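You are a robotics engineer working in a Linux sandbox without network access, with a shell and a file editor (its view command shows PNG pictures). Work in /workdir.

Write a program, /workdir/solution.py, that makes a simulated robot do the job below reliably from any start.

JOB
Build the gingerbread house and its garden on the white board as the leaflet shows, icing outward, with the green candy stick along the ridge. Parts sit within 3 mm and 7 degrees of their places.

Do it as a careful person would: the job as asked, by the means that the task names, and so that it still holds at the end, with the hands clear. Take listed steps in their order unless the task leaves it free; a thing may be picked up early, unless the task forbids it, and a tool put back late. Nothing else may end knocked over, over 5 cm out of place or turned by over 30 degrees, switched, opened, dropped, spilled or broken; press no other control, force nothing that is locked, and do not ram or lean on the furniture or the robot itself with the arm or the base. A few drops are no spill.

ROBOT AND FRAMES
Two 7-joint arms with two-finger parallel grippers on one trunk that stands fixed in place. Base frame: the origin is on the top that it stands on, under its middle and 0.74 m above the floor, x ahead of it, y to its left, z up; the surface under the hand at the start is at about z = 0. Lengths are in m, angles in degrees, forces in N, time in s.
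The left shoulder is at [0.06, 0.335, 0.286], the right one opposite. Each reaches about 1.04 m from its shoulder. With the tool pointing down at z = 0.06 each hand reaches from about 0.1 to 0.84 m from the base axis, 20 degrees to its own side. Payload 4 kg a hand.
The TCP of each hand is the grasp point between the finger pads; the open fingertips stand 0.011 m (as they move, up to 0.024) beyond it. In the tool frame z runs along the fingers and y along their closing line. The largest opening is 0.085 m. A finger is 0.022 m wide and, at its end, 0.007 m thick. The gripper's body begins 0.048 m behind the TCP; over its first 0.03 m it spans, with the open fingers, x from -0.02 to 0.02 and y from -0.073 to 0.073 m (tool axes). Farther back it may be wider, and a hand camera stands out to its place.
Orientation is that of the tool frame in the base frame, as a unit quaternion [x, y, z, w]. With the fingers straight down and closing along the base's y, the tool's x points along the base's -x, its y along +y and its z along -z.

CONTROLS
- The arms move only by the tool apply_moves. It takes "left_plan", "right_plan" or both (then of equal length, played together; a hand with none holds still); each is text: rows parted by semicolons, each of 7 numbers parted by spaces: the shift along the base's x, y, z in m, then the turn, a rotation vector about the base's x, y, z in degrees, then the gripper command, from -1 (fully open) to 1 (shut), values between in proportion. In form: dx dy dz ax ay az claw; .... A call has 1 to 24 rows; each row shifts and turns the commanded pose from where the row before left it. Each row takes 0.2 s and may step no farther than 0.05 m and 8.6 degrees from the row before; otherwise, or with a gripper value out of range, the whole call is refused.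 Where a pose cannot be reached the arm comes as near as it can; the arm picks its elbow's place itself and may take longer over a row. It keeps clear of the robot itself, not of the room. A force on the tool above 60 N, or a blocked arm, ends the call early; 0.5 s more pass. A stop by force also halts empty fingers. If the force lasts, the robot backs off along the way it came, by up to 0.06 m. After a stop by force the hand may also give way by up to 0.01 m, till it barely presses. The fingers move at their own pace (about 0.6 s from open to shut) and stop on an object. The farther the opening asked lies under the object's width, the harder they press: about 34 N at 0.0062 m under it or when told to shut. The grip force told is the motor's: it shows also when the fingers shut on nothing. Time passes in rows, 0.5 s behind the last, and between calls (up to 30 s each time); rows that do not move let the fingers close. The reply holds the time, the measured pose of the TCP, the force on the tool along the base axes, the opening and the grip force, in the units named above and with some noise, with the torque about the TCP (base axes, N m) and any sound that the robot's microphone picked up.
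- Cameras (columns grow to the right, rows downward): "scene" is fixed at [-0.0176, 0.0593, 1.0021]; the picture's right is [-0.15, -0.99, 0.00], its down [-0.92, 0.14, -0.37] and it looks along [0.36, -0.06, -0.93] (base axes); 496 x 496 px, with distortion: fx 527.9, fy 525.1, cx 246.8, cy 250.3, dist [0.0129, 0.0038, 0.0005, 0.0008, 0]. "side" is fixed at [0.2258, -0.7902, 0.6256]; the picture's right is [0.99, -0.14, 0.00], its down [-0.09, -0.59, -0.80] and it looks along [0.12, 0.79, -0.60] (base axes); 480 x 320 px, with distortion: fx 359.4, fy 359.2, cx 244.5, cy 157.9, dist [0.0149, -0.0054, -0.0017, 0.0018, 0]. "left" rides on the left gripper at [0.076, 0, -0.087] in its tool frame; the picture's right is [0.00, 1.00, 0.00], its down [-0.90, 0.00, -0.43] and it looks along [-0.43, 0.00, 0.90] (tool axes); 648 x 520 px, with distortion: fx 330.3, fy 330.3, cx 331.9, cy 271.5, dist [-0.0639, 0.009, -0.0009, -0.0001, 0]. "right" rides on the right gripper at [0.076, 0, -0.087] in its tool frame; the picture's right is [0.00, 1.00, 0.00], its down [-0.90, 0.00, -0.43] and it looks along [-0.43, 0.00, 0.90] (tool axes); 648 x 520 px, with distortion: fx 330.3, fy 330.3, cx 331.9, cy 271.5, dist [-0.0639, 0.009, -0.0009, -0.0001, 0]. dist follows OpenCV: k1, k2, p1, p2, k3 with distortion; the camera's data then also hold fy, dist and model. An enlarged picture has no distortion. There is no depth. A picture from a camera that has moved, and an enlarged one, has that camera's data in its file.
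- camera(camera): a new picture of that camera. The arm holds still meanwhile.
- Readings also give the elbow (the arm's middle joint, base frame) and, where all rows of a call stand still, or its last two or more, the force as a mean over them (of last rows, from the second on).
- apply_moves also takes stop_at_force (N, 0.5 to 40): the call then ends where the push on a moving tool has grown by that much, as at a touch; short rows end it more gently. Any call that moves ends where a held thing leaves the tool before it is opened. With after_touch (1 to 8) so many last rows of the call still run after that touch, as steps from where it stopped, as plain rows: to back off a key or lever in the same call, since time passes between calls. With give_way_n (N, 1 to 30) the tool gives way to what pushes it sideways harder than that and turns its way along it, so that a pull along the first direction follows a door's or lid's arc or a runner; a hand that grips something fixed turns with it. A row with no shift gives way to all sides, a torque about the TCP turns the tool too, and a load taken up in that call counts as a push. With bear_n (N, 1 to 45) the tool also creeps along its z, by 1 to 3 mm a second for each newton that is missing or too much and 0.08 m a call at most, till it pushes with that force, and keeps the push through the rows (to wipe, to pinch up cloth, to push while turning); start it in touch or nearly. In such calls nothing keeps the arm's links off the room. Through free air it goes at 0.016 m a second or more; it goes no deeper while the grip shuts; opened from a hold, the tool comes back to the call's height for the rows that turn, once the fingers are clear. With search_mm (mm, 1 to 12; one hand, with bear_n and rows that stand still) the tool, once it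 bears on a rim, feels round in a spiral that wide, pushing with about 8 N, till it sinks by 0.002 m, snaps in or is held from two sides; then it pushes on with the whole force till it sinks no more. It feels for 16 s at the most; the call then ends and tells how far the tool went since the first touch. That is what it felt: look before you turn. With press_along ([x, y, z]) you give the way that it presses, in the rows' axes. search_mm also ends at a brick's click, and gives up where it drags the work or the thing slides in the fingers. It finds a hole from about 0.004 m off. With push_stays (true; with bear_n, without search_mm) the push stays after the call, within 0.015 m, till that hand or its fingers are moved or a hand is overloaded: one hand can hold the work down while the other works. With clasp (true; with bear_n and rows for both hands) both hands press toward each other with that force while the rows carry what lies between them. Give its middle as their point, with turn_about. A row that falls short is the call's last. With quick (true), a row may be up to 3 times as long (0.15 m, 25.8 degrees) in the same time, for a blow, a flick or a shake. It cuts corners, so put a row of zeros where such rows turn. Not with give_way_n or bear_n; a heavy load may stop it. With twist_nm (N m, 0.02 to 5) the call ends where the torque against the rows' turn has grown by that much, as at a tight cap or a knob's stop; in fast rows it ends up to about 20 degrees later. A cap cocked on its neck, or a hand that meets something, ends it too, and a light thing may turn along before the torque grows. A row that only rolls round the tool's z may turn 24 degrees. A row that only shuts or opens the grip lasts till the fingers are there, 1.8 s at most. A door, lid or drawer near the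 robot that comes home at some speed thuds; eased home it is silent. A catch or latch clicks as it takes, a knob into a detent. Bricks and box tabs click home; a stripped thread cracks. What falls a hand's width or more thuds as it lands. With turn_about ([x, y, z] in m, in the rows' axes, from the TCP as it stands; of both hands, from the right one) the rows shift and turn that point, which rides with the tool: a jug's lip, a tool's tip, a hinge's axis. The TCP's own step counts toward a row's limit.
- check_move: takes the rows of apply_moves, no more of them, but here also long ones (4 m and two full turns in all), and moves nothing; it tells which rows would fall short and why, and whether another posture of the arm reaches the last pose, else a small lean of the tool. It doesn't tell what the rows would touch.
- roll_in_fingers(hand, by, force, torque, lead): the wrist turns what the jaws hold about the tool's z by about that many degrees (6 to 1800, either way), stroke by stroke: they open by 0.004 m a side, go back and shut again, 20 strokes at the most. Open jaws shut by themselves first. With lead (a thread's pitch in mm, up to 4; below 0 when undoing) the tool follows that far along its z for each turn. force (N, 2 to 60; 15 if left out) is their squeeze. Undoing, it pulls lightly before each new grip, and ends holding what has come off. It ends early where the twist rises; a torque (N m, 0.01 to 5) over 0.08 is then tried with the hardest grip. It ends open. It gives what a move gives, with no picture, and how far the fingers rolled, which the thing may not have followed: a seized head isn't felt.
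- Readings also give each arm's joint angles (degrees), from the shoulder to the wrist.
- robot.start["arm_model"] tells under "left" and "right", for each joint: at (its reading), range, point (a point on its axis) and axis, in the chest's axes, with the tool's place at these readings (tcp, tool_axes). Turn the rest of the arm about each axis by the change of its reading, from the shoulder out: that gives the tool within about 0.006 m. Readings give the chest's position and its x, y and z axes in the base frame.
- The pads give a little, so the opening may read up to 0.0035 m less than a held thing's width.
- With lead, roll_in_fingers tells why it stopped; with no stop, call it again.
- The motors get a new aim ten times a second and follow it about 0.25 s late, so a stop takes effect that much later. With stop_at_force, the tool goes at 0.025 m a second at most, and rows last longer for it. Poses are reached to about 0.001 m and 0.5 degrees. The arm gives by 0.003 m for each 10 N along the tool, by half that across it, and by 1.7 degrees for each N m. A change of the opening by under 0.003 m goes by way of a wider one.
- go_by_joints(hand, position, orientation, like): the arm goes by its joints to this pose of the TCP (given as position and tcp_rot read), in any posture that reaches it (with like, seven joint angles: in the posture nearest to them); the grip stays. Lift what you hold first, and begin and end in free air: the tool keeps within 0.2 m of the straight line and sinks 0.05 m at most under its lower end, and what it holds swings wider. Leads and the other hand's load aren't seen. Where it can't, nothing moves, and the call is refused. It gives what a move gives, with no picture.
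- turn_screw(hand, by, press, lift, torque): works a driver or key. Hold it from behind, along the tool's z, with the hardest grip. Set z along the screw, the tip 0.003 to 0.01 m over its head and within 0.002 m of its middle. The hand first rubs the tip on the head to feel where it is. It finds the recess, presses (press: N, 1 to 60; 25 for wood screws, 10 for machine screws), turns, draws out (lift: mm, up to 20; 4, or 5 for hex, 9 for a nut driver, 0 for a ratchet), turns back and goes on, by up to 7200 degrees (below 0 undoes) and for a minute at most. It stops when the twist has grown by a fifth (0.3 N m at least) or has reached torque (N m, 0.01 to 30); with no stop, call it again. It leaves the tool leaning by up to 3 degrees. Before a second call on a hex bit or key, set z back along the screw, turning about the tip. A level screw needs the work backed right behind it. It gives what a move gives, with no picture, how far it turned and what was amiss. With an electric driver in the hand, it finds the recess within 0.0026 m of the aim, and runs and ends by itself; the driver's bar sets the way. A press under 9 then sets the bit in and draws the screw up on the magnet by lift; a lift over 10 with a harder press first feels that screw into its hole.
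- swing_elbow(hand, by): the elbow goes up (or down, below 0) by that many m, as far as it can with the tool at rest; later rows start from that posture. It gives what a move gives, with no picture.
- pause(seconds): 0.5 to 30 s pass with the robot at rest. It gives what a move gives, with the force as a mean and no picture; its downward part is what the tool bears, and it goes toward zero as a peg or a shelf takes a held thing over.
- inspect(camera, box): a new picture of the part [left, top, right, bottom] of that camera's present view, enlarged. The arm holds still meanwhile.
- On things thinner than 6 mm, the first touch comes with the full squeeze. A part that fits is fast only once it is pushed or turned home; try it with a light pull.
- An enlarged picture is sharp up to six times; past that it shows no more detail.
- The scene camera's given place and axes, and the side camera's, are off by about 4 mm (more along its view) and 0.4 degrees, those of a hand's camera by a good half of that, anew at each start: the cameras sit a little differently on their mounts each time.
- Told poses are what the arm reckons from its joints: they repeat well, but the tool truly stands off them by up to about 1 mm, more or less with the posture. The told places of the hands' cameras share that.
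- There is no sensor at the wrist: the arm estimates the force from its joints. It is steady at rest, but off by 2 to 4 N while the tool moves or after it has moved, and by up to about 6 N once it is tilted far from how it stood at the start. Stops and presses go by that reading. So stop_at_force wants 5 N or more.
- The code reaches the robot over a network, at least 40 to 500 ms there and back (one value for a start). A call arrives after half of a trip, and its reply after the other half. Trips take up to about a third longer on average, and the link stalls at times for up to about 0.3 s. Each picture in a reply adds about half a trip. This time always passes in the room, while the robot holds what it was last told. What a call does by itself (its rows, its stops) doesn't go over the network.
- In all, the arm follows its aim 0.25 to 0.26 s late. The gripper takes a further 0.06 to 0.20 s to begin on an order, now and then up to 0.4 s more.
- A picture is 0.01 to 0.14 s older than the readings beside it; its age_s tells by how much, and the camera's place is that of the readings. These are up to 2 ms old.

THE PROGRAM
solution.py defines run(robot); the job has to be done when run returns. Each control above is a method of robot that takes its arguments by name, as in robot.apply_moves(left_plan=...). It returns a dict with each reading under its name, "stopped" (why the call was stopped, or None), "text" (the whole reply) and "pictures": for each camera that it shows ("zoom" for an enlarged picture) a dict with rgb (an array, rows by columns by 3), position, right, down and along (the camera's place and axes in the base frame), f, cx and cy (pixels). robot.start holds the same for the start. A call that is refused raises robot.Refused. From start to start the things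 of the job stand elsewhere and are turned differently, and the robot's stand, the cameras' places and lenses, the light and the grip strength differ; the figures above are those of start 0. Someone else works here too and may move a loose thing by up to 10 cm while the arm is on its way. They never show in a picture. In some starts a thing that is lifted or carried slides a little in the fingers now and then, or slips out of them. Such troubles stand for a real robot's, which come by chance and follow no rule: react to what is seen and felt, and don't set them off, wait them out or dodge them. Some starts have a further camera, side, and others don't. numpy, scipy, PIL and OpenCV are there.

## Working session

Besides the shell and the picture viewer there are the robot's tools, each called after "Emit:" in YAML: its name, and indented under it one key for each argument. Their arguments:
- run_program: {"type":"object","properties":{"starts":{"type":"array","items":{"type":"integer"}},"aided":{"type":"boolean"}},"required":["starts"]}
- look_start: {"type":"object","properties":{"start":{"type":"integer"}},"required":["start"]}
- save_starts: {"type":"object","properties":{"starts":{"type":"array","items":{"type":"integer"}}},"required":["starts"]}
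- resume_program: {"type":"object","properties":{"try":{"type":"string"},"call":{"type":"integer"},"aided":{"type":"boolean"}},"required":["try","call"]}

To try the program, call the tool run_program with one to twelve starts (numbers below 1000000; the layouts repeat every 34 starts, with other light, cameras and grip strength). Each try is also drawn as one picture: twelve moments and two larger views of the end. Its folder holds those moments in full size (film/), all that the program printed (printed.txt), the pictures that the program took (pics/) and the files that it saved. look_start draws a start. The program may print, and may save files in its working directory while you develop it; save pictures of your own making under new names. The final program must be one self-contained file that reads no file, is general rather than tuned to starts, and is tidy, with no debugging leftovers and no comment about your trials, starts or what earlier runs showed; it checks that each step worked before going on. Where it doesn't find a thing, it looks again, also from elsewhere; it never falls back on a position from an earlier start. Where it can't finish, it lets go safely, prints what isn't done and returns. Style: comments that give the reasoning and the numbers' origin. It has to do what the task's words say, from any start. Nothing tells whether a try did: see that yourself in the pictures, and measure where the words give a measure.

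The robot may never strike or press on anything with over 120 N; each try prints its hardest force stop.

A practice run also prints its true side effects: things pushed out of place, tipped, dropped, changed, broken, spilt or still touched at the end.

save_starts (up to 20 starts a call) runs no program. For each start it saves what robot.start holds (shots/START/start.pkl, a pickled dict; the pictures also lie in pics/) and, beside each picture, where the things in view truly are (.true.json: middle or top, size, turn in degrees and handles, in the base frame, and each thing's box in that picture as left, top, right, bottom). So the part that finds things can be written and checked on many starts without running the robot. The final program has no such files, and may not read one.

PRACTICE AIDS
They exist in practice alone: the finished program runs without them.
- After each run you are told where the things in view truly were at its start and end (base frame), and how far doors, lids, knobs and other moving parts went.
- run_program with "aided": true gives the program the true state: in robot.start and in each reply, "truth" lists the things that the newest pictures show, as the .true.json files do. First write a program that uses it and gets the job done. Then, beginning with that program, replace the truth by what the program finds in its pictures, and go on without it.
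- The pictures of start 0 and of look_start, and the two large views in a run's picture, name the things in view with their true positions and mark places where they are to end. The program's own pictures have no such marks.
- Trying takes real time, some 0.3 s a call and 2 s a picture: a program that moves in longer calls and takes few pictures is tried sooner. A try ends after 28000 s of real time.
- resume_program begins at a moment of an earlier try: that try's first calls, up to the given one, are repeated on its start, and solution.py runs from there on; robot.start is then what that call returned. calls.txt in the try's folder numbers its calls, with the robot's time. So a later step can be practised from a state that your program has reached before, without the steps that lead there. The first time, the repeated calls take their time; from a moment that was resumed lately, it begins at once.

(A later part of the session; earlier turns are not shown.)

View /workdir/m.png

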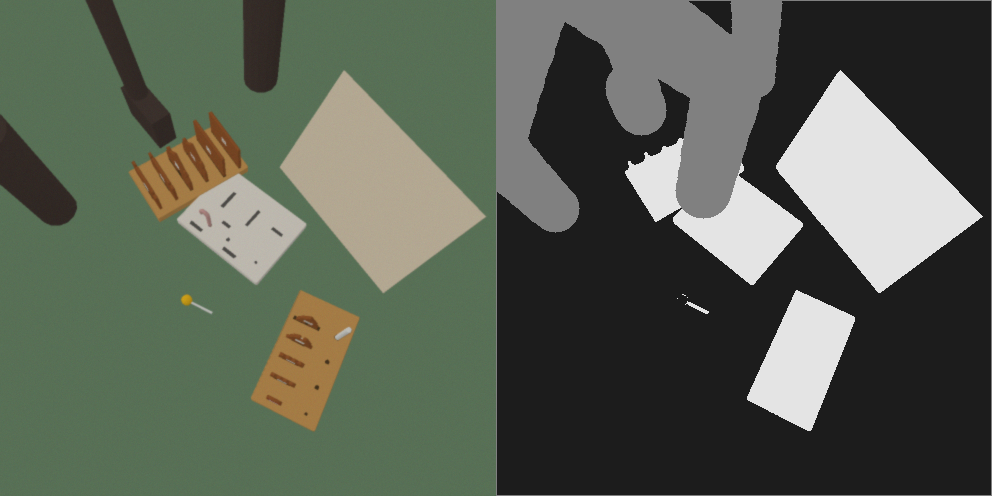

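```bash
cd /workdir; ls; wc -l src/*.py; cat build.sh; cat mk.sh
```

```text
__pycache__
a.txt
b.txt
bak
blocked.py
build.sh
d1.pkl
d2.pkl
dev.py
drops.py
e1.py
e2.py
e3.py
e4.py
e5.py
e6.py
e7.py
e8.py
ed1.py
ed2.py
gw.py
hooks.py
leaflets.pkl
lg.py
m.png
m2.py
m3.py
m4.py
meas.py
mk.sh
mock.py
mont.py
o1.txt
o2.txt
ov.py
pics
raw.py
rb.py
runs
shots
solution.py
src
start0
strips.py
t1.py
t10.py
t100.py
t101.py
t102.py
t103.py
t104.py
t105.py
t106.py
t11.py
t12.py
t13.py
t14.py
t15.py
t16.py
t17.py
t2.py
t20.py
t21.py
t22.py
t3.py
t30.py
t31.py
t4.py
t40.py
t41.py
t42.py
t43.py
t5.py
t50.py
t51.py
t52.py
t53.py
t54.py
t55.py
t56.py
t57.py
t58.py
t59.py
t6.py
t60.py
t61.py
t62.py
t63.py
t64.py
t65.py
t66.py
t67.py
t68.py
t69.py
t7.py
t70.py
t71.py
t72.py
t73.py
t74.py
t75.py
t76.py
t77.py
t78.py
t79.py
t8.py
t80.py
t81.py
t82.py
t83.py
t84.py
t85.py
t86.py
t87.py
t88.py
t9.py
t90.py
t91.py
t92.py
t93.py
t94.py
t95.py
t96.py
t97.py
t98.py
t99.py
v
v1.png
wl.py
   101 src/a_math.py
   225 src/b_shapes.py
    82 src/c_kin.py
   246 src/d_vision.py
   121 src/e_room.py
   182 src/f_search.py
   188 src/g_kit.py
   475 src/h_plan.py
   229 src/i_hands.py
   353 src/j_survey.py
   463 src/k_job.py
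  2665 total
#!/bin/bash
cd /workdir
python - "$@" <<'P'
import glob,sys
s='\n\n'.join(open(f).read() for f in sorted(glob.glob('src/*.py')))
if 'final' not in sys.argv: s+=open('hooks.py').read()
else: s='\n'.join(l for l in s.split('\n') if not l.endswith('#D')).replace('print(f"!! ','print(f"')
open('solution.py','w').write(s); compile(s,'s','exec'); print(len(s.splitlines()),'lines')
P
#!/bin/bash
# mk.sh start ONLY events...
s=$1; o=$2; shift 2
echo "== $s $o $*: $(ONLY="$o" timeout 560 python mock.py $s "$@" 2>&1 | grep -v '^$' | tail -8 | cut -c1-170 | tr '\n' '|')"
grep "made out\|strays\|plan \|measured" runs/999_start$s/out.txt | cut -c1-210 | tail -${TAIL:-7}
```

```bash
cd /workdir; cat src/j_survey.py
```

```text
# ---------------------------------------------------------------- finding the things

def standing(thing, spread):
    """A thing on the table, for fit: it may be off by spread mm. The arm errs by 0.5 mm and 0.1 degrees."""
    return thing, thing.local, (spread, spread, 0.6, 0.1, 0.1, spread / 4)


def adrift(part, distance, angle):
    """A part that may be off in any direction."""
    return part, part.local @ shift(*part.shape.middle), (distance,) * 3 + (angle,) * 3


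def resting(part, distance, angle):
    """A part that lies on something: it may be off along that, but not into it."""
    return part, shift(*apply(part.local, part.shape.middle)), (distance, distance, 0.4, 0.5, 0.5, angle)


def slotted(part):
    """A part in a slot or hole: 0.5 mm of play lets it shift and lean a little."""
    if part.kind in LYING and abs(part.T[2, 2]) < 0.7:  # nothing holds the stick lengthwise on the ridge
        return part, part.local @ shift(*part.shape.middle), (0.5, 0.5, 2.0, 0.5, 0.5, 0)
    if part.kind in LYING:
        return part, part.local, (0.4, 0.4, 0.2, 2.0, 2.0, 8.0 * (part.kind == "cane"))
    return part, part.local, (0.4, 0.4, 0.5 if part.kind == "roof" else 0.1, 1.0, 0.1, 0.5)


def rooted(part):
    """The pose of candy in a hole, with its foot at the bottom of that; the pictures only show its top well."""
    foot = part.seat.poses[0][:3, 3]
    lean = np.cross(part.local[:3, 2], unit(apply(part.local, vec(0, 0, 65)) - foot))
    return pose((turn(*np.degrees(lean)) @ part.local)[:3, :3], foot)


def gripped(part, distance, angle):
    """A part between the pads: it can slide along them and turn about their closing line. Held by its
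    narrow or round sides, it can also rock."""
    closing = np.abs(part.local[1, :3])
    rocking = 0.15 if part.base.held_width < 20 else max(3.0, 0.7 * angle * (part.kind in LYING))
    return (part, pose(part.local[:3, :3], (0, 0, 15)),
            np.r_[0.15 + distance * (1 - closing), rocking + angle * closing])


def outline_points(thing):
    """A dozen points on a thing, to tell how much of it is in sight."""
    corners = thing.shape.corners
    return apply(thing.T, corners[np.linspace(0, len(corners) - 1, 12).astype(int)])


def over(base, points, margin=0):
    """Whether points are over the board or a rack."""
    return (np.abs(apply(inv(base.T), points)[..., :2]) < base.shape.corners.max(0)[:2] + margin).all(-1)


def settled(part, T, heights):
    """The pose in which the part lies flat at one of these heights, if that is what T was measured as; else T."""
    T, middle = level(T) if part.kind in ROUND and abs(T[2, 2]) < 0.7 else T, shift(*part.shape.middle)
    for lying, height in itertools.product(LYING.get(part.kind, FLAT), heights):
        ground = T @ inv(lying)
        rest = flat(*ground[:2, 3], yaw_of(ground), height) @ lying
        if near(rest @ middle, T @ middle, 3, 6):
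            return rest
    return T


OBLIQUE = (-45, -30, -15, 45, 60, 75)  # tilts of the hand that give a view from 30 to 60 degrees off the vertical


class Survey(Hands):

    def search(self, view):
        pole = [(vec(-15 - 0.14 * z, 0, z), 70 if z < 120 else 25) for z in range(40, 700, 15)]
        return Search(view, pole + [s for arm in self.room.arms if arm is not view.arm for s in arm.spheres()])

    def spot(self, search, thing, last=None):
        """Puts the thing where it fits the picture best, and tells how well; 1 is enough to be sure of it.

        If its last pose is given, it is looked for within the 10 cm by which someone may have moved it.
        """
        leaflet, found = thing.kind == "leaflet", [(0.0, thing.T)]

        def allowed(places):
            yaw = np.radians(places[:, 2])
            normals = np.c_[0.866 * np.sin(yaw), -0.866 * np.cos(yaw), np.full(len(yaw), 0.5)]
            seen = (unit(search.view.T[:3, 3] - places * (1, 1, 0)) * normals).sum(1) > (0.45 if leaflet else -1)
            if last is None:
                return seen
            return seen & (np.linalg.norm(places[:, :2] - last[:2, 3], axis=1) < 140) & (np.cos(yaw - np.radians(yaw_of(last))) > 0.3)

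        for score, place in search.best(thing, self.room.on(thing), allowed):
            thing.put(flat(*place, REST_HEIGHT[thing.kind]))
            support = self.fit([search.view], [standing(thing, 20)], (5, 5, 3, 2, 1)).support()[0]
            found.append((score + 0.5 * support if leaflet else (score + 2 * support) / 2.3, thing.T))
        merit, T = max(found, key=lambda item: item[0])
        thing.put(T)
        return merit

    def overviews(self, distance):
        """Pictures of the table, for as long as more are wanted: the scene camera's, then the hands' from above."""
        for arm in sorted(self.room.arms, key=lambda arm: arm.T[2, 3]):
            if arm.T[2, 3] < 220 and self.reaches(arm, [arm.T, shift(z=70) @ arm.T]):
                self.slide(arm, shift(z=70) @ arm.T)
            self.park(arm)
        yield self.look("scene")
        for x, y in ((420, 0), (300, 350), (300, -350), (120, 150), (120, -150)):
            try:
                yield self.visit(self.room.arms, vec((x, y, 0)), distance, without=self.room.known())
            except NoWay as trouble:
                print(trouble)

    def find_furniture(self):
        room, away = self.room, flat(5000, 0, 0)
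        for kind in ("board", "large rack", "small rack", "leaflet"):
            room.things[kind] = thing = Thing(kind, away)
            room.parts += [Thing(part, T, thing, rack_seat(kind, part, T)) for part, T in RACK_PLACES.get(kind, [])]
        best = {thing: (0.0, away) for thing in room.things.values()}
        for view in self.overviews(560):
            search = self.search(view)
            for thing in sorted(best, key=lambda thing: best[thing][0] < 1):
                if best[thing][0] < 1:
                    best[thing] = max(best[thing], (self.spot(search, thing), thing.T), key=lambda item: item[0])
                    thing.put(best[thing][1])
                    print("found", thing.kind, round(best[thing][0], 2), thing.T[:2, 3].round(), round(yaw_of(thing.T)))  #D
                if best[thing][0] >= 1:
                    search.cover([thing] + room.on(thing))
            if min(merit for merit, _ in best.values()) >= 1:
                return
        for thing, (merit, _) in best.items():
            if merit < 0.6:
                raise Failed(f"the {thing.kind} can't be found")

    def examine(self, arms, base):
        """Measures the board or a rack from close above. From afar, it looks much the same from both ends."""
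        for _ in range(3):
            view, tries = self.visit(arms, base.T[None, :3, 3], 300, without=self.room.parts), []
            for T in spun(base.T, 2):
                base.put(T)
                tries.append((self.fit([view], [standing(base, 10)], (8, 5, 3) + FINE).support()[0], base.T))
            print("examine", base.kind, [round(m, 2) for m, _ in tries])  #D
            support, T = max(tries, key=lambda item: item[0])
            base.put(T)
            if support > 0.65:
                return view
            self.spot(self.search(view), base)
        raise Failed(f"the {base.kind} can't be made out")

    def survey(self):
        room = self.room
        rise = {arm: max(380 - arm.T[2, 3], 0) for arm in room.arms}
        plans = [self.plan(arm, [shift(z=z) @ arm.T for z in np.linspace(0, rise[arm], 6)]) for arm in room.arms]
        self.call("apply_moves", **plans[0], **plans[1])
        self.find_furniture()
        room.unknown = []

        # Each hand looks at the board and at the nearer rack, which also tells how its camera sits.
        board, racks = room.things["board"], [room.things["large rack"], room.things["small rack"]]
        if sum(np.linalg.norm(a.chain.shoulder - r.T[:3, 3]) - np.linalg.norm(a.chain.shoulder - o.T[:3, 3])
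               for a, r, o in zip(room.arms, racks, racks[::-1])) > 0:
            racks.reverse()
        for arm, rack in zip(room.arms, racks):
            views = [self.examine([arm], base) for base in (board, rack)]
            # A hand's camera sits about 2 mm and 0.25 degrees off its told place.
            fit = self.fit(views, [standing(board, 5), standing(rack, 5)], (5, 3) + FINE, views, (2, 2, 2, 0.3, 0.3, 0.3))
            arm.mount_error = small(fit.x[-6:])
            print("calibrated", arm.name, fit.x[-6:].round(2), np.round([fit.of[board][0], fit.of[rack][0]], 2))  #D
        # What the hands have measured shows the scene camera's error, which is twice that.
        loose = [standing(base, 1) for base in [board] + racks] + [standing(room.things["leaflet"], 15)]
        told = self.scene.T
        fit = self.fit([self.scene], loose, (8, 5, 3, 2, 1), [self.scene], (5, 5, 8, 0.5, 0.5, 0.5))
        self.scene_error = self.scene.T @ inv(told)
        print("scene", fit.x[-6:].round(1), [round(fit.of[t][0], 2) for t in room.things.values()], fit.x[[0, 1, 6, 7, 12, 13, 18, 19]].round(1))  #D
        lollipop = Thing("lollipop", board.T)
        lollipop.lose()
        room.parts.append(lollipop)
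        for view in self.overviews(450):
            if self.find_lollipop(lollipop, view):
                break

    def look_over(self):
        """Clears the scene camera's view, and finds again whatever of the board, racks and leaflet was moved."""
        search, strays = self.search(next(self.overviews(0))), []
        for thing in self.room.things.values():
            old = thing.T
            staying = self.fit([search.view], [standing(thing, 4)], COARSE[1:-1]).support()[0]
            self.spot(search, thing, old)
            support = self.fit([search.view], [standing(thing, 1)], COARSE[2:-1]).support()[0]
            print("over", thing.kind, round(staying, 2), round(support, 2), np.round(apart(old, thing.T)))  #D
            if support > staying - 0.03 and not near(old, thing.T, *((25, 8) if thing.kind == "leaflet" else (9, 3))):
                strays.append(thing)
            else:
                thing.put(old)
        for thing in strays:
            if thing.kind != "leaflet":
                view = self.visit(self.room.arms, thing.T[None, :3, 3], 300, without=self.room.parts)
                self.refit([view], standing(thing, 8), 0.6, COARSE)

    def locate(self, base, view, bare=False):
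        """Measures the board or a rack anew in a hand's view; the arms' errors differ by 3 mm between postures.

        The parts on it help to find it, but lean a little; its openings are best measured bare.
        """
        if self.refit([view], standing(base, 3), 0.7, COARSE) < 0.7:
            raise Failed(f"the {base.kind} isn't where it was")
        if bare:
            self.refit([view], standing(base, 1), 0.7, FINE[1:], bare=True)

    def align(self, view, base, bare=False):
        """Corrects the view's pose by the board or rack in it, so that it can be used together with others."""
        before = base.local
        self.refit([view], (base, before, (2.5, 2.5, 2, 0.3, 0.3, 0.6)), 0.6, COARSE)
        if bare:
            self.refit([view], standing(base, 1), 0.7, FINE[1:], bare=True)
        correction, base.local = before @ inv(base.local), before
        view.T, view.tool = correction @ view.T, correction @ view.tool
        return view

    def find_lollipop(self, part, view):
        """Finds the yellow head, on the table or on a rack, and then the white stick that leaves it."""
        search = self.search(view)
        for pixel, area in search.blobs("yellow")[:3]:
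            base = next((t for t in self.room.bases() if over(t, view.on_level(pixel, t.T[2, 3] + 13))), None)
            head = view.on_level(pixel, 13 + (base.T[2, 3] if base else 0))
            if not 0.1 < area / (np.pi * (13 * view.f / apply(inv(view.T), head)[2]) ** 2) < 1.6:
                continue
            if view.f / apply(inv(view.T), head)[2] < 1:
                return self.find_lollipop(part, self.closer(view, head, 110))
            poses = [shift(*head) @ turn(z=yaw) @ turn(y=-tilt) @ shift(z=-67)
                     for tilt in (81, 180) for yaw in range(0, 360, 3)]
            stick = grid([0], [0], range(2, 50, 3))
            along = np.array([apply(T, stick) for T in poses])
            sideways = unit(np.cross(along[:, -1] - along[:, 0], along[:, 0] - view.T[:3, 3]))[:, None]
            light = [np.log(view.colours(view.project(along + d * sideways))[..., 2] + 8) for d in (0, -6, 6)]
            ridge = (light[0] - np.maximum(light[1], light[2])).clip(-0.1, 0.3).mean(1)
            part.put(poses[ridge.argmax()])
            fit = self.fit([view], [(part, shift(*head), (3, 3, 1, 2, 2, 3))], (3, 1.5, 0.8, 0.5))
            print("lollipop", head.round(), ridge.max().round(2), part.T[:3, 2].round(2), fit.x.round(1), np.round(fit.of[part], 2))  #D
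            if fit.of[part][0] > 0.5:
                part.lost = False
                return True
        return False

    def strays(self, view):
        room = self.room
        bodies = [(thing.shape, thing.T) for thing in room.known()] + [(room.backdrop, np.eye(4))]
        if view.arm:
            bodies += [(shape(view.width), view.tool) for shape in (finger_pads, finger_bodies)]
        return Strays(self.search(view), bodies)

    def two_views(self, centre, distance, base):
        """Pictures of a spot from above and from some 45 degrees off that."""
        points, tilts = centre + grid((-15, 15), (-15, 15), (5,)), OBLIQUE + (0, 15, 30)
        first = self.visit(self.room.arms, points, distance, tilts, liking=lambda sight: -sight[:, 2] ** 3)
        way = unit(centre - first.T[:3, 3])
        second = self.visit(self.room.arms, points, distance, tilts,
                            liking=lambda sight: (4 - 4 * sight @ way).clip(0, 1) * (-1.4 * sight[:, 2]).clip(0, 1))
        return [self.align(view, base) for view in (first, second)]

    def face_up(self, part, view):
        """A large plate has the same outline from both sides; the icing tells which one is seen."""
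        middle = part.shape.middle
        points = apply(part.T, middle + grid(np.linspace(-0.5, 0.5, 25), [0], np.linspace(-0.4, 0.4, 25)) * 2 * middle[2])
        logs = np.log(view.colours(view.project(points)[None])[0] + 8)
        brown = logs[:, 0] - logs[:, 2]
        iced = (brown < 0.6 * np.percentile(brown, 70)).mean() > 0.03
        if iced != (apply(inv(part.T), view.T[:3, 3])[1] < 0):
            part.local = part.local @ turn(z=180)

    def likeliest(self, part, views, poses, distance, angle, depth=2):
        """Fits the part from each of these poses; gives the best result's support, and its pose.

        It can't reach more than depth into the table, the board or a rack.
        """
        tries = []
        for T in poses:
            part.put(T)
            self.fit(views, [adrift(part, distance, angle)], COARSE[:3])
            share, length = self.fit(views, [adrift(part, 1, 2)], FINE[1:]).of[part]
            points = apply(part.T, part.shape.corners)
            ground = np.max([base.T[2, 3] * over(base, points, -4) for base in self.room.bases()], 0)
            sunk = max((ground - points[:, 2]).max() - depth, 0)
            tries.append((share * min(length / (3 * part.shape.radius), 1) - sunk / 30, part.T))
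        print(" tries", part.kind, np.round([s for s, _ in tries], 2))  #D
        return max(tries, key=lambda item: item[0], default=(0.0, part.T))

    def pose_in(self, part, views, centre, base):
        """The pose of a lost part near centre that these views support best, with that support."""
        room, middle = self.room, shift(*part.shape.middle)
        # It may stand in an opening, where hardly any bare ground shows behind it; else its silhouette tells its pose.
        standing_up = [room.frame(seat) @ T for seat, T in room.openings_near(part, centre)]
        outlined = [part.T] if np.linalg.norm(apply(part.T, part.shape.middle) - centre) < 15 else []
        for T in silhouettes([self.strays(view) for view in views], part.shape, centre)[1]:
            if not any(near(T @ middle, other @ middle, 3, 8) for other in standing_up + outlined):
                outlined += spun(T, 2 if part.kind == "door" else 1)
        support, T = self.likeliest(part, views, standing_up, 3, 6, 20)
        best = max((support + 0.03, T), self.likeliest(part, views, outlined, 3, 6), key=lambda item: item[0])
        if 0.45 < best[0] < 0.93:
            # Some of it fits. Most things end up lying flat, so all ways to do that are tried about there.
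            x, y, z = apply(best[1], part.shape.middle)
            ground = base.T[2, 3] * (z > 15 and over(base, vec(x, y, z)))
            lying = [turn(z=yaw) @ T for T in LYING.get(part.kind, FLAT) for yaw in range(0, 360, 24)]
            lying = [shift(*(x, y, ground) - apply(T, part.shape.middle) * (1, 1, 0)) @ T for T in lying]
            best = max(best, self.likeliest(part, views, lying, 7, 6), key=lambda item: item[0])
        return best

    def make_out(self, part, centre):
        """Measures a lost part near centre, and tells whether it is there."""
        room, last, middle = self.room, part.T, shift(*part.shape.middle)
        base = min(room.bases(), key=lambda thing: np.linalg.norm(thing.T[:3, 3] - centre))
        views = self.two_views(centre, 170 + part.shape.radius, base)
        part.lost = False
        support, T = self.pose_in(part, views, centre, base)
        print(" made out", part.kind, round(support, 2), T[:3, 3].round(), T[2, :3].round(2))  #D
        if support < 0.75:
            part.put(last)
            part.lose()
            return False

        part.put(settled(part, T, (0, base.T[2, 3])), base if over(base, apply(T, part.shape.middle), 20) else None)
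        if part.kind in ("wall", "door gable", "window gable", "roof"):
            self.face_up(part, max(views, key=lambda view: abs(unit(apply(inv(T @ middle), view.T[:3, 3]))[1])))
        for seat, place in sorted(room.openings_near(part, centre), key=lambda item: apart(room.frame(item[0]) @ item[1], part.T)[1] // 20):
            local = inv(room.frame(seat)) @ part.T
            error = (local - place)[:3, 3]
            if (np.linalg.norm(np.cross(error, seat.way)) < 3 and -3 < -error @ seat.way < seat.depth
                    and local[:3, 2] @ place[:3, 2] > 0.98):
                part.local = place if part.kind not in LYING and near(local, place, 2, 5) else local
                part.base, part.seat = room.things[seat.base], seat
                break
        return True

    def find(self, part):
        """Looks for a lost part: around its last place, in the openings there, and then all over the table."""
        last, tried = apply(part.T, part.shape.middle), []
        nearby = self.closer(self.scene, last * (1, 1, 0), 250)
        for view in itertools.chain([nearby], self.overviews(450)):
            strays = self.strays(view)
            places = [place for place in strays.places(part.shape) if place[0] > -40]  # no hand gets behind the post
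            places = sorted(places, key=lambda place: np.linalg.norm(place - last))[:6]
            rated = [(silhouettes([strays], part.shape, place)[0][0] + np.linalg.norm(place - last) / 500, place) for place in places]
            if view is nearby:  # it may have dropped straight into an opening, or lie hidden beside the house
                rated.append((1.2, last) if self.room.openings_near(part, last) else (2.5, vec(*last[:2], 30)))
            if part.kind == "lollipop" and self.find_lollipop(part, view):
                rated.append((0, apply(part.T, part.shape.middle)))
                part.lose()
            print(" strays", [(round(m, 1), p.round()) for m, p in rated])  #D
            for misfit, place in sorted(rated, key=lambda item: item[0])[:3]:
                if misfit < 3 and all(np.linalg.norm(place - other) > 25 for other in tried):
                    tried.append(place)
                    try:
                        if self.make_out(part, place):
                            return
                    except NoWay as trouble:
                        print(f"looking for the {part.kind}: {trouble}")
        raise NoWay("it can't be found")
```

```bash
cd /workdir; cat src/k_job.py
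```

```text
# ---------------------------------------------------------------- the job

def faces_camera(part):
    """Whether this is a plate that is held across, by its side edges, so that the hand's camera sees its face."""
    sight = unit(apply(part.local, part.shape.middle) - HAND_CAMERA[:3, 3])
    return part.kind not in LYING and abs(part.local[1, 0]) > 0.7 and abs(sight @ part.local[:3, 1]) > 0.25


def sidesteps(part, seat):
    """Where a part is tried in turn, off its aim in its own axes. The chamfers catch it from about 1.5 mm away."""
    if seat.hole:
        # Candy is measured anew after a miss, so every fourth try is straight again.
        triples = [arc(0, 0, radius, start, start + 240, 3) for radius, start in ((2.2, 0), (2.2, 60), (4, 30), (4, 90))]
        return [(0, 0, 0)] + [(x, y, 0) for triple in triples for x, y in [(0, 0)] + triple]
    if part.kind in LYING:
        return [(0, 0, 0)]
    if part.kind == "roof" and seat.base == "board":
        return [(0, 0, 0), (0, 0, 1.5), (0, 0, -1.5), (1.2, 0, 0), (-1.2, 0, 0), (0, 0, 3)]
    return [(0, y, 0) for y in (0, 0.9, -0.9, 1.8, -1.8)]


class Job(Survey):

    def take(self, part, stop):
        """Grips the part where it stands or lies, or in the other hand, and frees it."""
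        arm, grasp, holder = stop.arm, stop.grasp, part.base if part.base in self.room.arms else None
        if not holder:
            part.put(stop.T, part.base)
        self.travel(arm, stop.before, grasp.opening(True))
        view = self.look(arm)
        if part.base and not holder:
            self.locate(part.base, view, bare=not any(part.seat in seats for seats in STEPS))
        seated = part.seat and part.base and (part.kind in LYING or any(near(part.local, T, 1.5, 3) for T in part.seat.poses))
        if seated and part.seat.hole:
            part.local = rooted(part)
        least = 0.25 if seated else 0.55  # gingerbread hardly stands out from a rack's wood
        loose = slotted(part) if seated else adrift(part, 2, 1) if holder else resting(part, 2, 1)
        if self.refit([view], loose, least, FINE if seated else COARSE) < least:
            if not holder:
                part.lose()
            raise Failed("it isn't where it was")
        target = part.T @ grasp.T
        if not near(arm.T @ shift(z=BACK), target, 12, 12):
            raise Failed("it lies differently than it seemed from afar")
        stopped = (self.slide(arm, target @ shift(z=8 - BACK), target @ shift(z=-6), pace=5, stop_at_force=10)
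                   or self.slide(arm, target, pace=3, stop_at_force=10))
        print(" at", step(arm.T, target).round(1))  #D
        if not near(arm.T, target, 3, 2.5):
            self.back_off(arm)
            raise Failed(f"the fingers didn't get there: {stopped}")
        if not self.grip(arm, part, grasp):
            closed = arm.width
            self.fingers(arm, grasp.opening(True))
            self.back_off(arm)
            raise Failed(f"the fingers closed to {closed:.1f} mm")

        # The pads square the part and centre it.
        out, error = self.room.way_out(part.seat), step(inv(grasp.T), inv(arm.T) @ part.T)
        part.local, part.base, part.seat = moved(inv(grasp.T), error * (1, 0, 1, 0, 1, 0)), arm, None
        arm.load, arm.held_width, arm.held_grip = part, arm.width, arm.grip
        part.done, part.slid, part.false_alarms = False, not seated, 0
        if holder:
            holder.load = None
            self.fingers(holder, holder.held_width + 8)
            self.back_off(holder)
        elif self.slide(arm, shift(*out) @ arm.T, pace=5, stop_at_force=20):
            arm.load = None
            part.lose()
            self.fingers(arm, grasp.opening(False))
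            self.back_off(arm)
            raise Failed("it doesn't come free")

    def slide_of(self, arm, view):
        """Measures how far a plate that faces the hand's camera has slid along its height, and takes that into account.

        The view errs by up to 1.5 mm and 2.5 degrees, and doesn't tell the plate's distance.
        """
        part, before, tries = arm.load, arm.load.local, []
        for slide in (0, 5, -5, 10, -10):
            part.local = before @ shift(z=slide)
            support, length = self.fit([view], [(part, part.local @ shift(z=18), (0.2, 0.02, 3, 3, 0.5, 1))], FINE).of[part]
            tries.append((support, part.local) if length > 50 else (0.85 * (slide == 0), before))  # the house may hide it
            if tries[-1][0] > 0.94:
                break
        support, found = max(tries, key=lambda item: item[0])
        _, _, slide, lean, _, _ = step(np.eye(4), inv(before) @ found)
        part.slid = support < 0.8 - 0.15 * part.false_alarms
        part.local = before if part.slid else found if abs(lean) > 3 else before @ shift(z=slide * (abs(slide) > 2))
        print(" slide", round(support, 2), round(length), step(np.eye(4), inv(before) @ found).round(1))  #D
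        return np.inf if part.slid else apart(before, part.local)[0]

    def still_held(self, arm, view, allowed):
        """Whether the hand's own camera shows the part in the fingers as expected, within allowed mm.

        Mostly it sees the part edge on, or from above; that tells of a slide, but doesn't measure it.
        """
        part, before, candy = arm.load, arm.load.local, arm.load.kind in LYING
        if faces_camera(part):
            return self.slide_of(arm, view) < np.inf
        support, length = self.fit([view], [gripped(part, 1, 2.5 if candy else 1)], FINE).of[part]
        pads = shift(z=15)
        distance, angle = apart(pads, part.local @ inv(before) @ pads)
        allowed += candy + part.false_alarms
        part.local = before
        part.slid = length > 20 and (support < 0.6 - 0.2 * part.false_alarms or distance > allowed
                                     or angle > allowed * (4 if candy or arm.held_width > 20 else 1.3))
        print(" held", round(support, 2), round(length), round(distance, 1), round(angle, 1), part.slid)  #D
        return not part.slid

    def rocked(self, part, view):
        """The pose in the tool at which the hand's camera finds a cane; that tells the hook's turn to 1.5 degrees."""
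        held = part.local
        self.fit([view], [(part, pose(held[:3, :3], (0, 0, 17)), (1, 1, 1, 4, 4, 8))], (4,) + FINE)
        support = self.refit([view], gripped(part, 1, 2.5), 0, FINE[1:])
        found, part.local = part.local, held
        print("  rocked", round(support, 2), step(np.eye(4), inv(held) @ found).round(1))  #D
        return found if support > 0.75 else held

    def gauge(self, part, views):
        """Fits a held part to views from two sides, and tells how well they support it."""
        before = part.local
        # A search over a wide range can stray, so it has to do better than the pose that was expected.
        expected = self.refit(views, gripped(part, 1, 2), 0) + 0.02, part.local
        part.local = before
        for _ in range(2):
            self.refit(views, gripped(part, 5, 8), 0, COARSE[:3])
        searched = self.refit(views, gripped(part, 1, 2), 0), part.local
        support, part.local = max(expected, searched, key=lambda item: item[0])
        return support

    def cross_check(self, part, base, own):
        """Measures candy that is held over a hole, with the other hand's camera too; tells whether that worked.

        The own camera can't tell how far away the foot is. Both views are set right by the board or rack in them.
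        """
        arm, before = part.base, part.local
        other, shaft = self.room.other(arm), apply(part.T, grid([0], [0], range(0, 41, 10)))
        sight = unit((shaft[0] - own.T[:3, 3]) * (1, 1, 0))
        try:
            side = self.visit([other], shaft, 330, OBLIQUE, liking=lambda ways: 0.4 + 0.6 * np.abs(np.cross(ways, sight)[:, 2]))
        except NoWay:
            return False
        side = self.align(self.closer(side, shaft[0], 100), base, bare=True)
        self.park(other)
        if self.gauge(part, [side, own]) < 0.75:
            part.local = before
            return False
        print(" crossed", step(before, part.local).round(1))  #D
        part.slid, arm.held_width = False, arm.width
        return True

    def measure_load(self, arm):
        """Holds the part up to the scene camera, which measures it from the side against a finger."""
        part, before = arm.load, arm.load.local
        for q in self.room.showings(arm, self.scene)[:30:10]:
            self.travel(arm, q)
            own = self.look(arm)
            side = self.closer(self.scene, apply(part.T, part.shape.middle), part.shape.radius + 35)
            side.arm, side.tool, side.width = arm, arm.T, arm.width
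            fingers = self.fit([side], [], COARSE, [side], (5, 5, 3, 0.05, 0.05, 0.2)).support()
            print("  fingers", np.round(fingers, 2))  #D
            self.gauge(part, [side, own])
            if fingers[0] > 0.6 and self.refit([side, own], gripped(part, 1, 1), 0, FINE, shaky=[side],
                                               sigma=(1, 1, 2, 0, 0, 0.2)) > 0.75:
                middle = shift(*part.shape.middle)
                part.slid, part.false_alarms = False, (part.false_alarms + 1) * near(before @ middle, part.local @ middle, 1.5, 3)
                arm.held_width = arm.width
                print(" measured", step(before @ shift(*part.shape.middle), part.local @ shift(*part.shape.middle)).round(1))  #D
                return
            part.local = before
        part.slid, part.false_alarms = False, part.false_alarms + 1  # the seat is tried with the pose as last known
        raise Failed("it can't be made out in the fingers")

    def aim(self, part, stop, height=0.0, aside=(0, 0, 0)):
        """The tool's pose that holds the part this high over its seat, and aside of it in the part's own axes."""
        over = self.room.frame(stop.seat) @ shift(*-height * stop.seat.way) @ stop.release
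        return over @ stop.place @ shift(*aside) @ inv(part.local)

    def shortfall(self, part, stop):
        """How far the part has still to go into its seat; a roof is measured at its holes."""
        point = vec(0, 0, 36.7 * (part.kind == "roof"))
        way = self.room.frame(stop.seat)[:3, :3] @ stop.seat.way
        return (apply(self.aim(part, stop) @ part.local, point) - apply(part.T, point)) @ way

    def line_up(self, part, stop, aside):
        """Brings the part to 2 mm before its seat. The arm stops up to 1 mm off; each step takes out what the last one left."""
        way = self.room.frame(stop.seat)[:3, :3] @ stop.seat.way
        for height in (9, 5.5, 2, 4, 2):
            target = self.aim(part, stop, stop.seat.depth + height, aside)
            if self.slide(stop.arm, target, pace=3, stop_at_force=7) or not near(stop.arm.T, target, 3, 2.5):
                print("  early stop", height)  #D
                return False
            miss = step(part.T, target @ part.local)[:3]
            if height == 2 and np.linalg.norm(np.cross(miss, way)) < 0.5:
                break
        print("  line", np.round(aside, 1), miss.round(1))  #D
        return True

    def point_hook(self, part, stop, view):
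        """Turns a cane in its hole until the hook points the right way, or as far as there is room for the hand."""
        arm, foot = stop.arm, shift(*part.T[:3, 3])
        error = step(arm.T @ self.rocked(part, view), self.room.frame(stop.seat) @ stop.place)[5]
        fingers, fixed = Solids(gripper_boxes(stop.grasp.opening(False))), Solids(self.room.furniture())
        for angle in np.sign(error) * np.arange(abs(error), 2.5, -2):
            target = foot @ turn(z=angle) @ inv(foot) @ arm.T
            leaving = np.array([target @ shift(z=-d) for d in (0, 15, 30, BACK)])
            if fingers.gaps(leaving[:, None] @ fingers.T, fixed).min() > 1 and self.reaches(arm, [arm.T, target, leaving[-1]]):
                print("  hook", round(error, 1), round(angle, 1))  #D
                self.slide(arm, target, pace=1, stop_at_force=7)
                return

    def push(self, part, stop, aside):
        """Lowers the part from there, and tells whether it went home.

        Gingerbread is held so lightly that it slides in the fingers when it meets a rim, and the hand goes on.
        """
        arm, seat = stop.arm, stop.seat
        enough = max(seat.depth - 9, 3) if part.kind in LYING else 3  # from this near, it drops home when it is let go
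        if faces_camera(part):
            # The fingers are close to the foot here, so it must not slide far: a first push only tries the slot.
            guided = seat.depth - stop.release[2, 3]
            enough = guided - 3.5
            self.slide(arm, self.aim(part, stop, guided - 5.5, aside), pace=2.5, stop_at_force=7)
            if self.slide_of(arm, self.look(arm)) > 2 and self.shortfall(part, stop) > enough:
                return False
        self.slide(arm, self.aim(part, stop, -1, aside), pace=2.5 if seat.depth < 30 else 4, stop_at_force=7)
        view, short = self.look(arm), self.shortfall(part, stop)
        print(" in", round(short, 1), step(arm.T, self.aim(part, stop)).round(1))  #D
        if part.kind == "roof" and seat.base == "board":
            # A roof that lies on the lugs only rocks between the pads; the view tells its gap to 0.6 mm.
            held = part.local
            self.locate(self.room.things["board"], view)
            support = self.refit([view], (part, pose(held[:3, :3], (0, 0, 15)), (1, 0.3, 1, 2, 1, 1)), 0)
            short, part.local = self.shortfall(part, stop), held
            print("  gap", round(short, 1))  #D
            return support > 0.6 and short < 1.5
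        home = self.still_held(arm, view, 3.5) and self.shortfall(part, stop) < enough
        if seat.hole and part.kind == "cane" and home:
            self.point_hook(part, stop, view)
        return home

    def insert(self, part, stop, view):
        """Puts the part into its seat; after a miss it is tried a little to the side. Tells whether it is fully home."""
        arm, seat, asides = stop.arm, stop.seat, sidesteps(part, stop.seat)
        if not seat.base:  # on the table, it only has to be set down
            self.slide(arm, self.aim(part, stop), pace=3, stop_at_force=7)
            return False
        fingers, fixed = Solids(gripper_boxes(arm.width + 4)), Solids(self.room.furniture())

        def room_at(aside=(0, 0, 0)):
            return fingers.gaps(self.aim(part, stop, 0, aside) @ fingers.T, fixed)[0]

        for _ in asides:
            # A cane that has turned between the pads lets them close: by 0.3 mm at 8 degrees.
            part.slid = part.kind in LYING and arm.width < arm.held_width - 0.25 or not self.still_held(arm, view, 1.6)
            checked = (seat.hole and (part.slid or part.misses or part.kind == "lollipop")
                       and self.cross_check(part, self.room.things[seat.base], view))
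            if part.slid:
                raise Failed("it has slid in the fingers")
            if part.kind == "cane":
                # One that has turned in the fingers may soon fall. It is safest in its hole, however the hook points.
                options = []
                for twist in range(-24, 25, 3):
                    stop.release = stop.place @ turn(z=twist) @ inv(stop.place)
                    options.append((min(room_at(), 2) - abs(twist) / 30, stop.release))
                stop.release = max(options, key=lambda option: option[0])[1]
            aside = asides[part.misses % len(asides)]
            if room_at() < -1.5 or not near(arm.T, self.aim(part, stop, seat.depth + HOVER), 30, 25):
                raise Failed("it has shifted too far in the fingers")
            if room_at(aside) > min(room_at() - 1, 2.5):
                if self.line_up(part, stop, aside) and self.push(part, stop, aside):
                    return True
                # Halfway down a cross slot it can't fall any more, and mostly drops home once it is let go.
                if seat.depth > 50 and self.shortfall(part, stop) < 35:
                    return False
                way = self.room.frame(seat)[:3, :3] @ seat.way
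                self.slide(arm, shift(*way * (self.shortfall(part, stop) - seat.depth - HOVER)) @ arm.T, pace=5)
                view = self.look(arm)
                # Seen edge on, the slide of an upright plate can't be ruled out.
                part.slid = not faces_camera(part) and (part.slid or part.kind not in LYING and part.kind != "roof")
                if seat.hole:
                    part.slid = not checked and part.misses % 4 == 0 and (part.misses > 0 or part.kind == "lollipop")
            part.misses += 1
            if part.slid:
                break
        raise Failed("it didn't go in")

    def leave(self, part, stop):
        arm, seat, base = stop.arm, stop.seat, self.room.things.get(stop.seat.base)
        self.travel(arm, stop.before)
        view = self.look(arm)
        if base:
            self.locate(base, view, bare=stop.place[2, 3] <= 0 and seat.depth < 30)
        home = self.insert(part, stop, view)
        arm.load, part.local, part.base, part.seat, part.slid, part.misses = None, stop.place, base, seat, False, 0
        self.fingers(arm, stop.grasp.opening(False))
        self.back_off(arm)
        self.verify(part, self.look(arm), home)

    def verify(self, part, view, went_home):
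        """Makes sure that a part which was let go sits in its seat; from further sides, while that isn't clear."""
        place, base, middle = part.local, part.base, shift(*part.shape.middle)
        views = [self.align(view, base) if base else view]

        def sits():
            """The job allows 3 mm and 7 degrees. Sideways and from below the seat holds the part; there, more is an
            error of sight. Candy leans as far as its hole lets it, some 3 degrees, whatever is done."""
            error = step(place @ middle, part.local @ middle)
            error[:3] -= part.seat.way * np.clip(error[:3] @ part.seat.way, 0, 2.5)
            free = place[:3, 2] if part.kind == "stick" else part.seat.way
            print(" verify", len(views), error.round(1))  #D
            if part.seat.hole:
                return near(place, part.local, 2.4, 12) and abs(error[5]) < 5
            return abs(error[:3] @ free) < 2.4 and np.linalg.norm(error[:3]) < 3.8 and np.linalg.norm(error[3:]) < 6

        least = 0.8 if base is self.room.things["board"] else 0.3  # gingerbread hardly stands out from a rack's wood
        if not (base and went_home and self.refit(views, slotted(part), least) > least and sits()):
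            for _ in range(2):
                part.local, normal, last = place, part.T[:3, 0 if part.kind == "stick" else 1], views[-1].T[:3, 2]
                view = self.visit(self.room.arms, outline_points(part), 210, OBLIQUE + (0, 15, 30), without=[part],
                                  liking=lambda sight: (0.5 + 0.5 * np.abs(sight @ normal)) * (1 - (sight @ last).clip(0) ** 4))
                views.append(self.align(view, base) if base else view)
                tries = []
                for height in (0, 10, 30):
                    part.local = shift(*-part.seat.way * height) @ place
                    tries.append((self.refit(views, adrift(part, 3, 4), 0, COARSE if tries else FINE), part.local))
                    if tries[-1][0] > 0.9:
                        break
                support, part.local = max(tries, key=lambda item: item[0])
                if support > 0.8:
                    break
            if support < 0.6:
                part.local = place
                part.lose()
                raise Failed("it isn't where it was let go")
            if part.seat.hole and near(place, part.local, 8, 90) and abs(step(place, part.local)[2]) < 3:
                part.local = rooted(part)
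                self.refit(views, slotted(part), 0)
        if sits():
            part.done = any(part.seat in seats for seats in STEPS)
            if part.kind not in LYING:
                part.local = place

    def install(self, seat, parts):
        """Fills the seat with one of the parts. After any trouble, it plans anew from what is then known."""
        room, surprised = self.room, False
        parts = [part for part in parts if not part.done]
        for _ in range(14):
            stop = None
            try:
                for arm in room.arms:
                    if arm.load and arm.load.slid:
                        self.measure_load(arm)
                if surprised or all(part.lost for part in parts):
                    self.look_over()
                if all(part.lost for part in parts):
                    self.find(parts[0])
                    parts[0].done = parts[0].seat is seat and any(near(parts[0].local, T, 2.4, 6) for T in seat.poses)
                    if parts[0].done:
                        return True
                cost, part, stops = room.choose([part for part in parts if not part.lost], seat)
                print("plan", seat.name, round(cost, 1), [(s.task, s.arm.name, s.seat and s.seat.name) for s in stops][1:],  #D
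                      stops[0].grasp.width, stops[0].grasp.T[:3, 2].round(2), apply(stops[0].grasp.T, vec(0, 0, 24)).round())  #D
                parts, surprised = [part], False
                for stop in stops:
                    if stop.task == "take":
                        self.take(part, stop)
                    elif stop.task == "offer":
                        self.travel(stop.arm, stop.before)
                    elif stop.task == "leave":
                        self.leave(part, stop)
                    if stop.task == "leave" or part.slid:
                        break
                if part.done:
                    return True
            except Failed as trouble:
                print(f"!! {seat.name}: {trouble}")
                if isinstance(trouble, NoWay) and surprised:
                    if parts[0].base not in room.arms or not self.put_down(parts[0].base):
                        return False
                surprised = not parts[0].slid
                if stop and surprised and not parts[0].lost:
                    room.setbacks.append((stop.arm, stop.T @ stop.grasp.T))
        return False

    def review(self):
        """Looks at the whole board from two sides; later steps could have disturbed what was built before."""
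        board, parts = self.room.things["board"], [part for part in self.room.parts if part.done]
        points, seen = np.array([apply(p.T, p.shape.middle) for p in parts]), {}
        for side in (1, -1):
            best = board.T[:3, :3] @ unit(vec(0.5 * side, 0.6, -1))
            view = self.visit(self.room.arms, points, 280, (-15, 0, 15, 30, 45, 60), without=parts,
                              liking=lambda sight: (sight @ best).clip(0) ** 3)
            self.locate(board, view)
            fit = self.fit([view], [standing(board, 0.5)], FINE[2:])
            for part in parts:
                share, length = fit.of[part]
                if length > 30 and share >= seen.get(part, (0, None))[0]:
                    seen[part] = share, view
            print("review", [(p.kind[:6], round(fit.of[p][0], 2), round(fit.of[p][1])) for p in parts])  #D
        for part, (share, view) in seen.items():
            if share < 0.5:
                part.done = False
                self.verify(part, view, True)

    def put_down(self, arm):
        """Leaves what the arm holds where it is safe: in an opening of a rack, or just over a free spot of the table."""
        room, part = self.room, arm.load
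        held = [Grasp(inv(part.local), arm.held_width, 0)]
        seats = [seat for seat in room.spare_seats(part) if seat.base not in ("board", None)]
        for spot in room.free_spots(part):
            poses = [T @ pose(part.T[:3, :3], (0, 0, 0)) @ shift(*-part.shape.middle) for T in spun(spot, 8)]
            seats.append(Seat("the table", part.kind, [shift(z=-apply(T, part.shape.corners)[:, 2].min()) @ T for T in poses],
                              0, releases=[shift(z=2), shift(z=15)], base=None))
        for seat in seats:
            for _, (stop,) in sorted(room.placings(part, seat, seat.poses, held), key=lambda plan: plan[0])[:2]:
                try:
                    self.leave(part, stop)
                except Failed as trouble:
                    print(f"putting the {part.kind} down: {trouble}")
                if not arm.load:
                    return True
        return False

    def open_seats(self):
        filled = [part.seat for part in self.room.parts if part.done]
        return [left for seats in STEPS for left in [[seat for seat in seats if seat not in filled]] if left]

    def build(self):
        """Takes the leaflet's steps in their order; a step that fails ends the job, since later ones rest on it."""
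        for _ in range(2):
            for seats in self.open_seats():
                for seat, parts in self.room.order(seats):
                    if not self.install(seat, parts):
                        return
            try:
                self.review()
            except Failed as trouble:
                print(f"checking the house: {trouble}")
            if not self.open_seats():
                return

    def clear(self):
        """Empties the hands and takes them away."""
        for arm in sorted(self.room.arms, key=lambda arm: arm.T[2, 3]):
            try:
                if arm.load:
                    self.put_down(arm)
                self.park(arm)
            except Failed as trouble:
                print(f"clearing the {arm.name} hand: {trouble}")


def run(robot):
    job = Job(robot)
    try:
        job.survey()
        job.build()
    except Failed as trouble:
        print(f"stopped: {trouble}")
    job.clear()
    left = [seat.name for seats in job.open_seats() for seat in seats]
    print("not done: " + ", ".join(left) if left else "the house and its garden are built")
```

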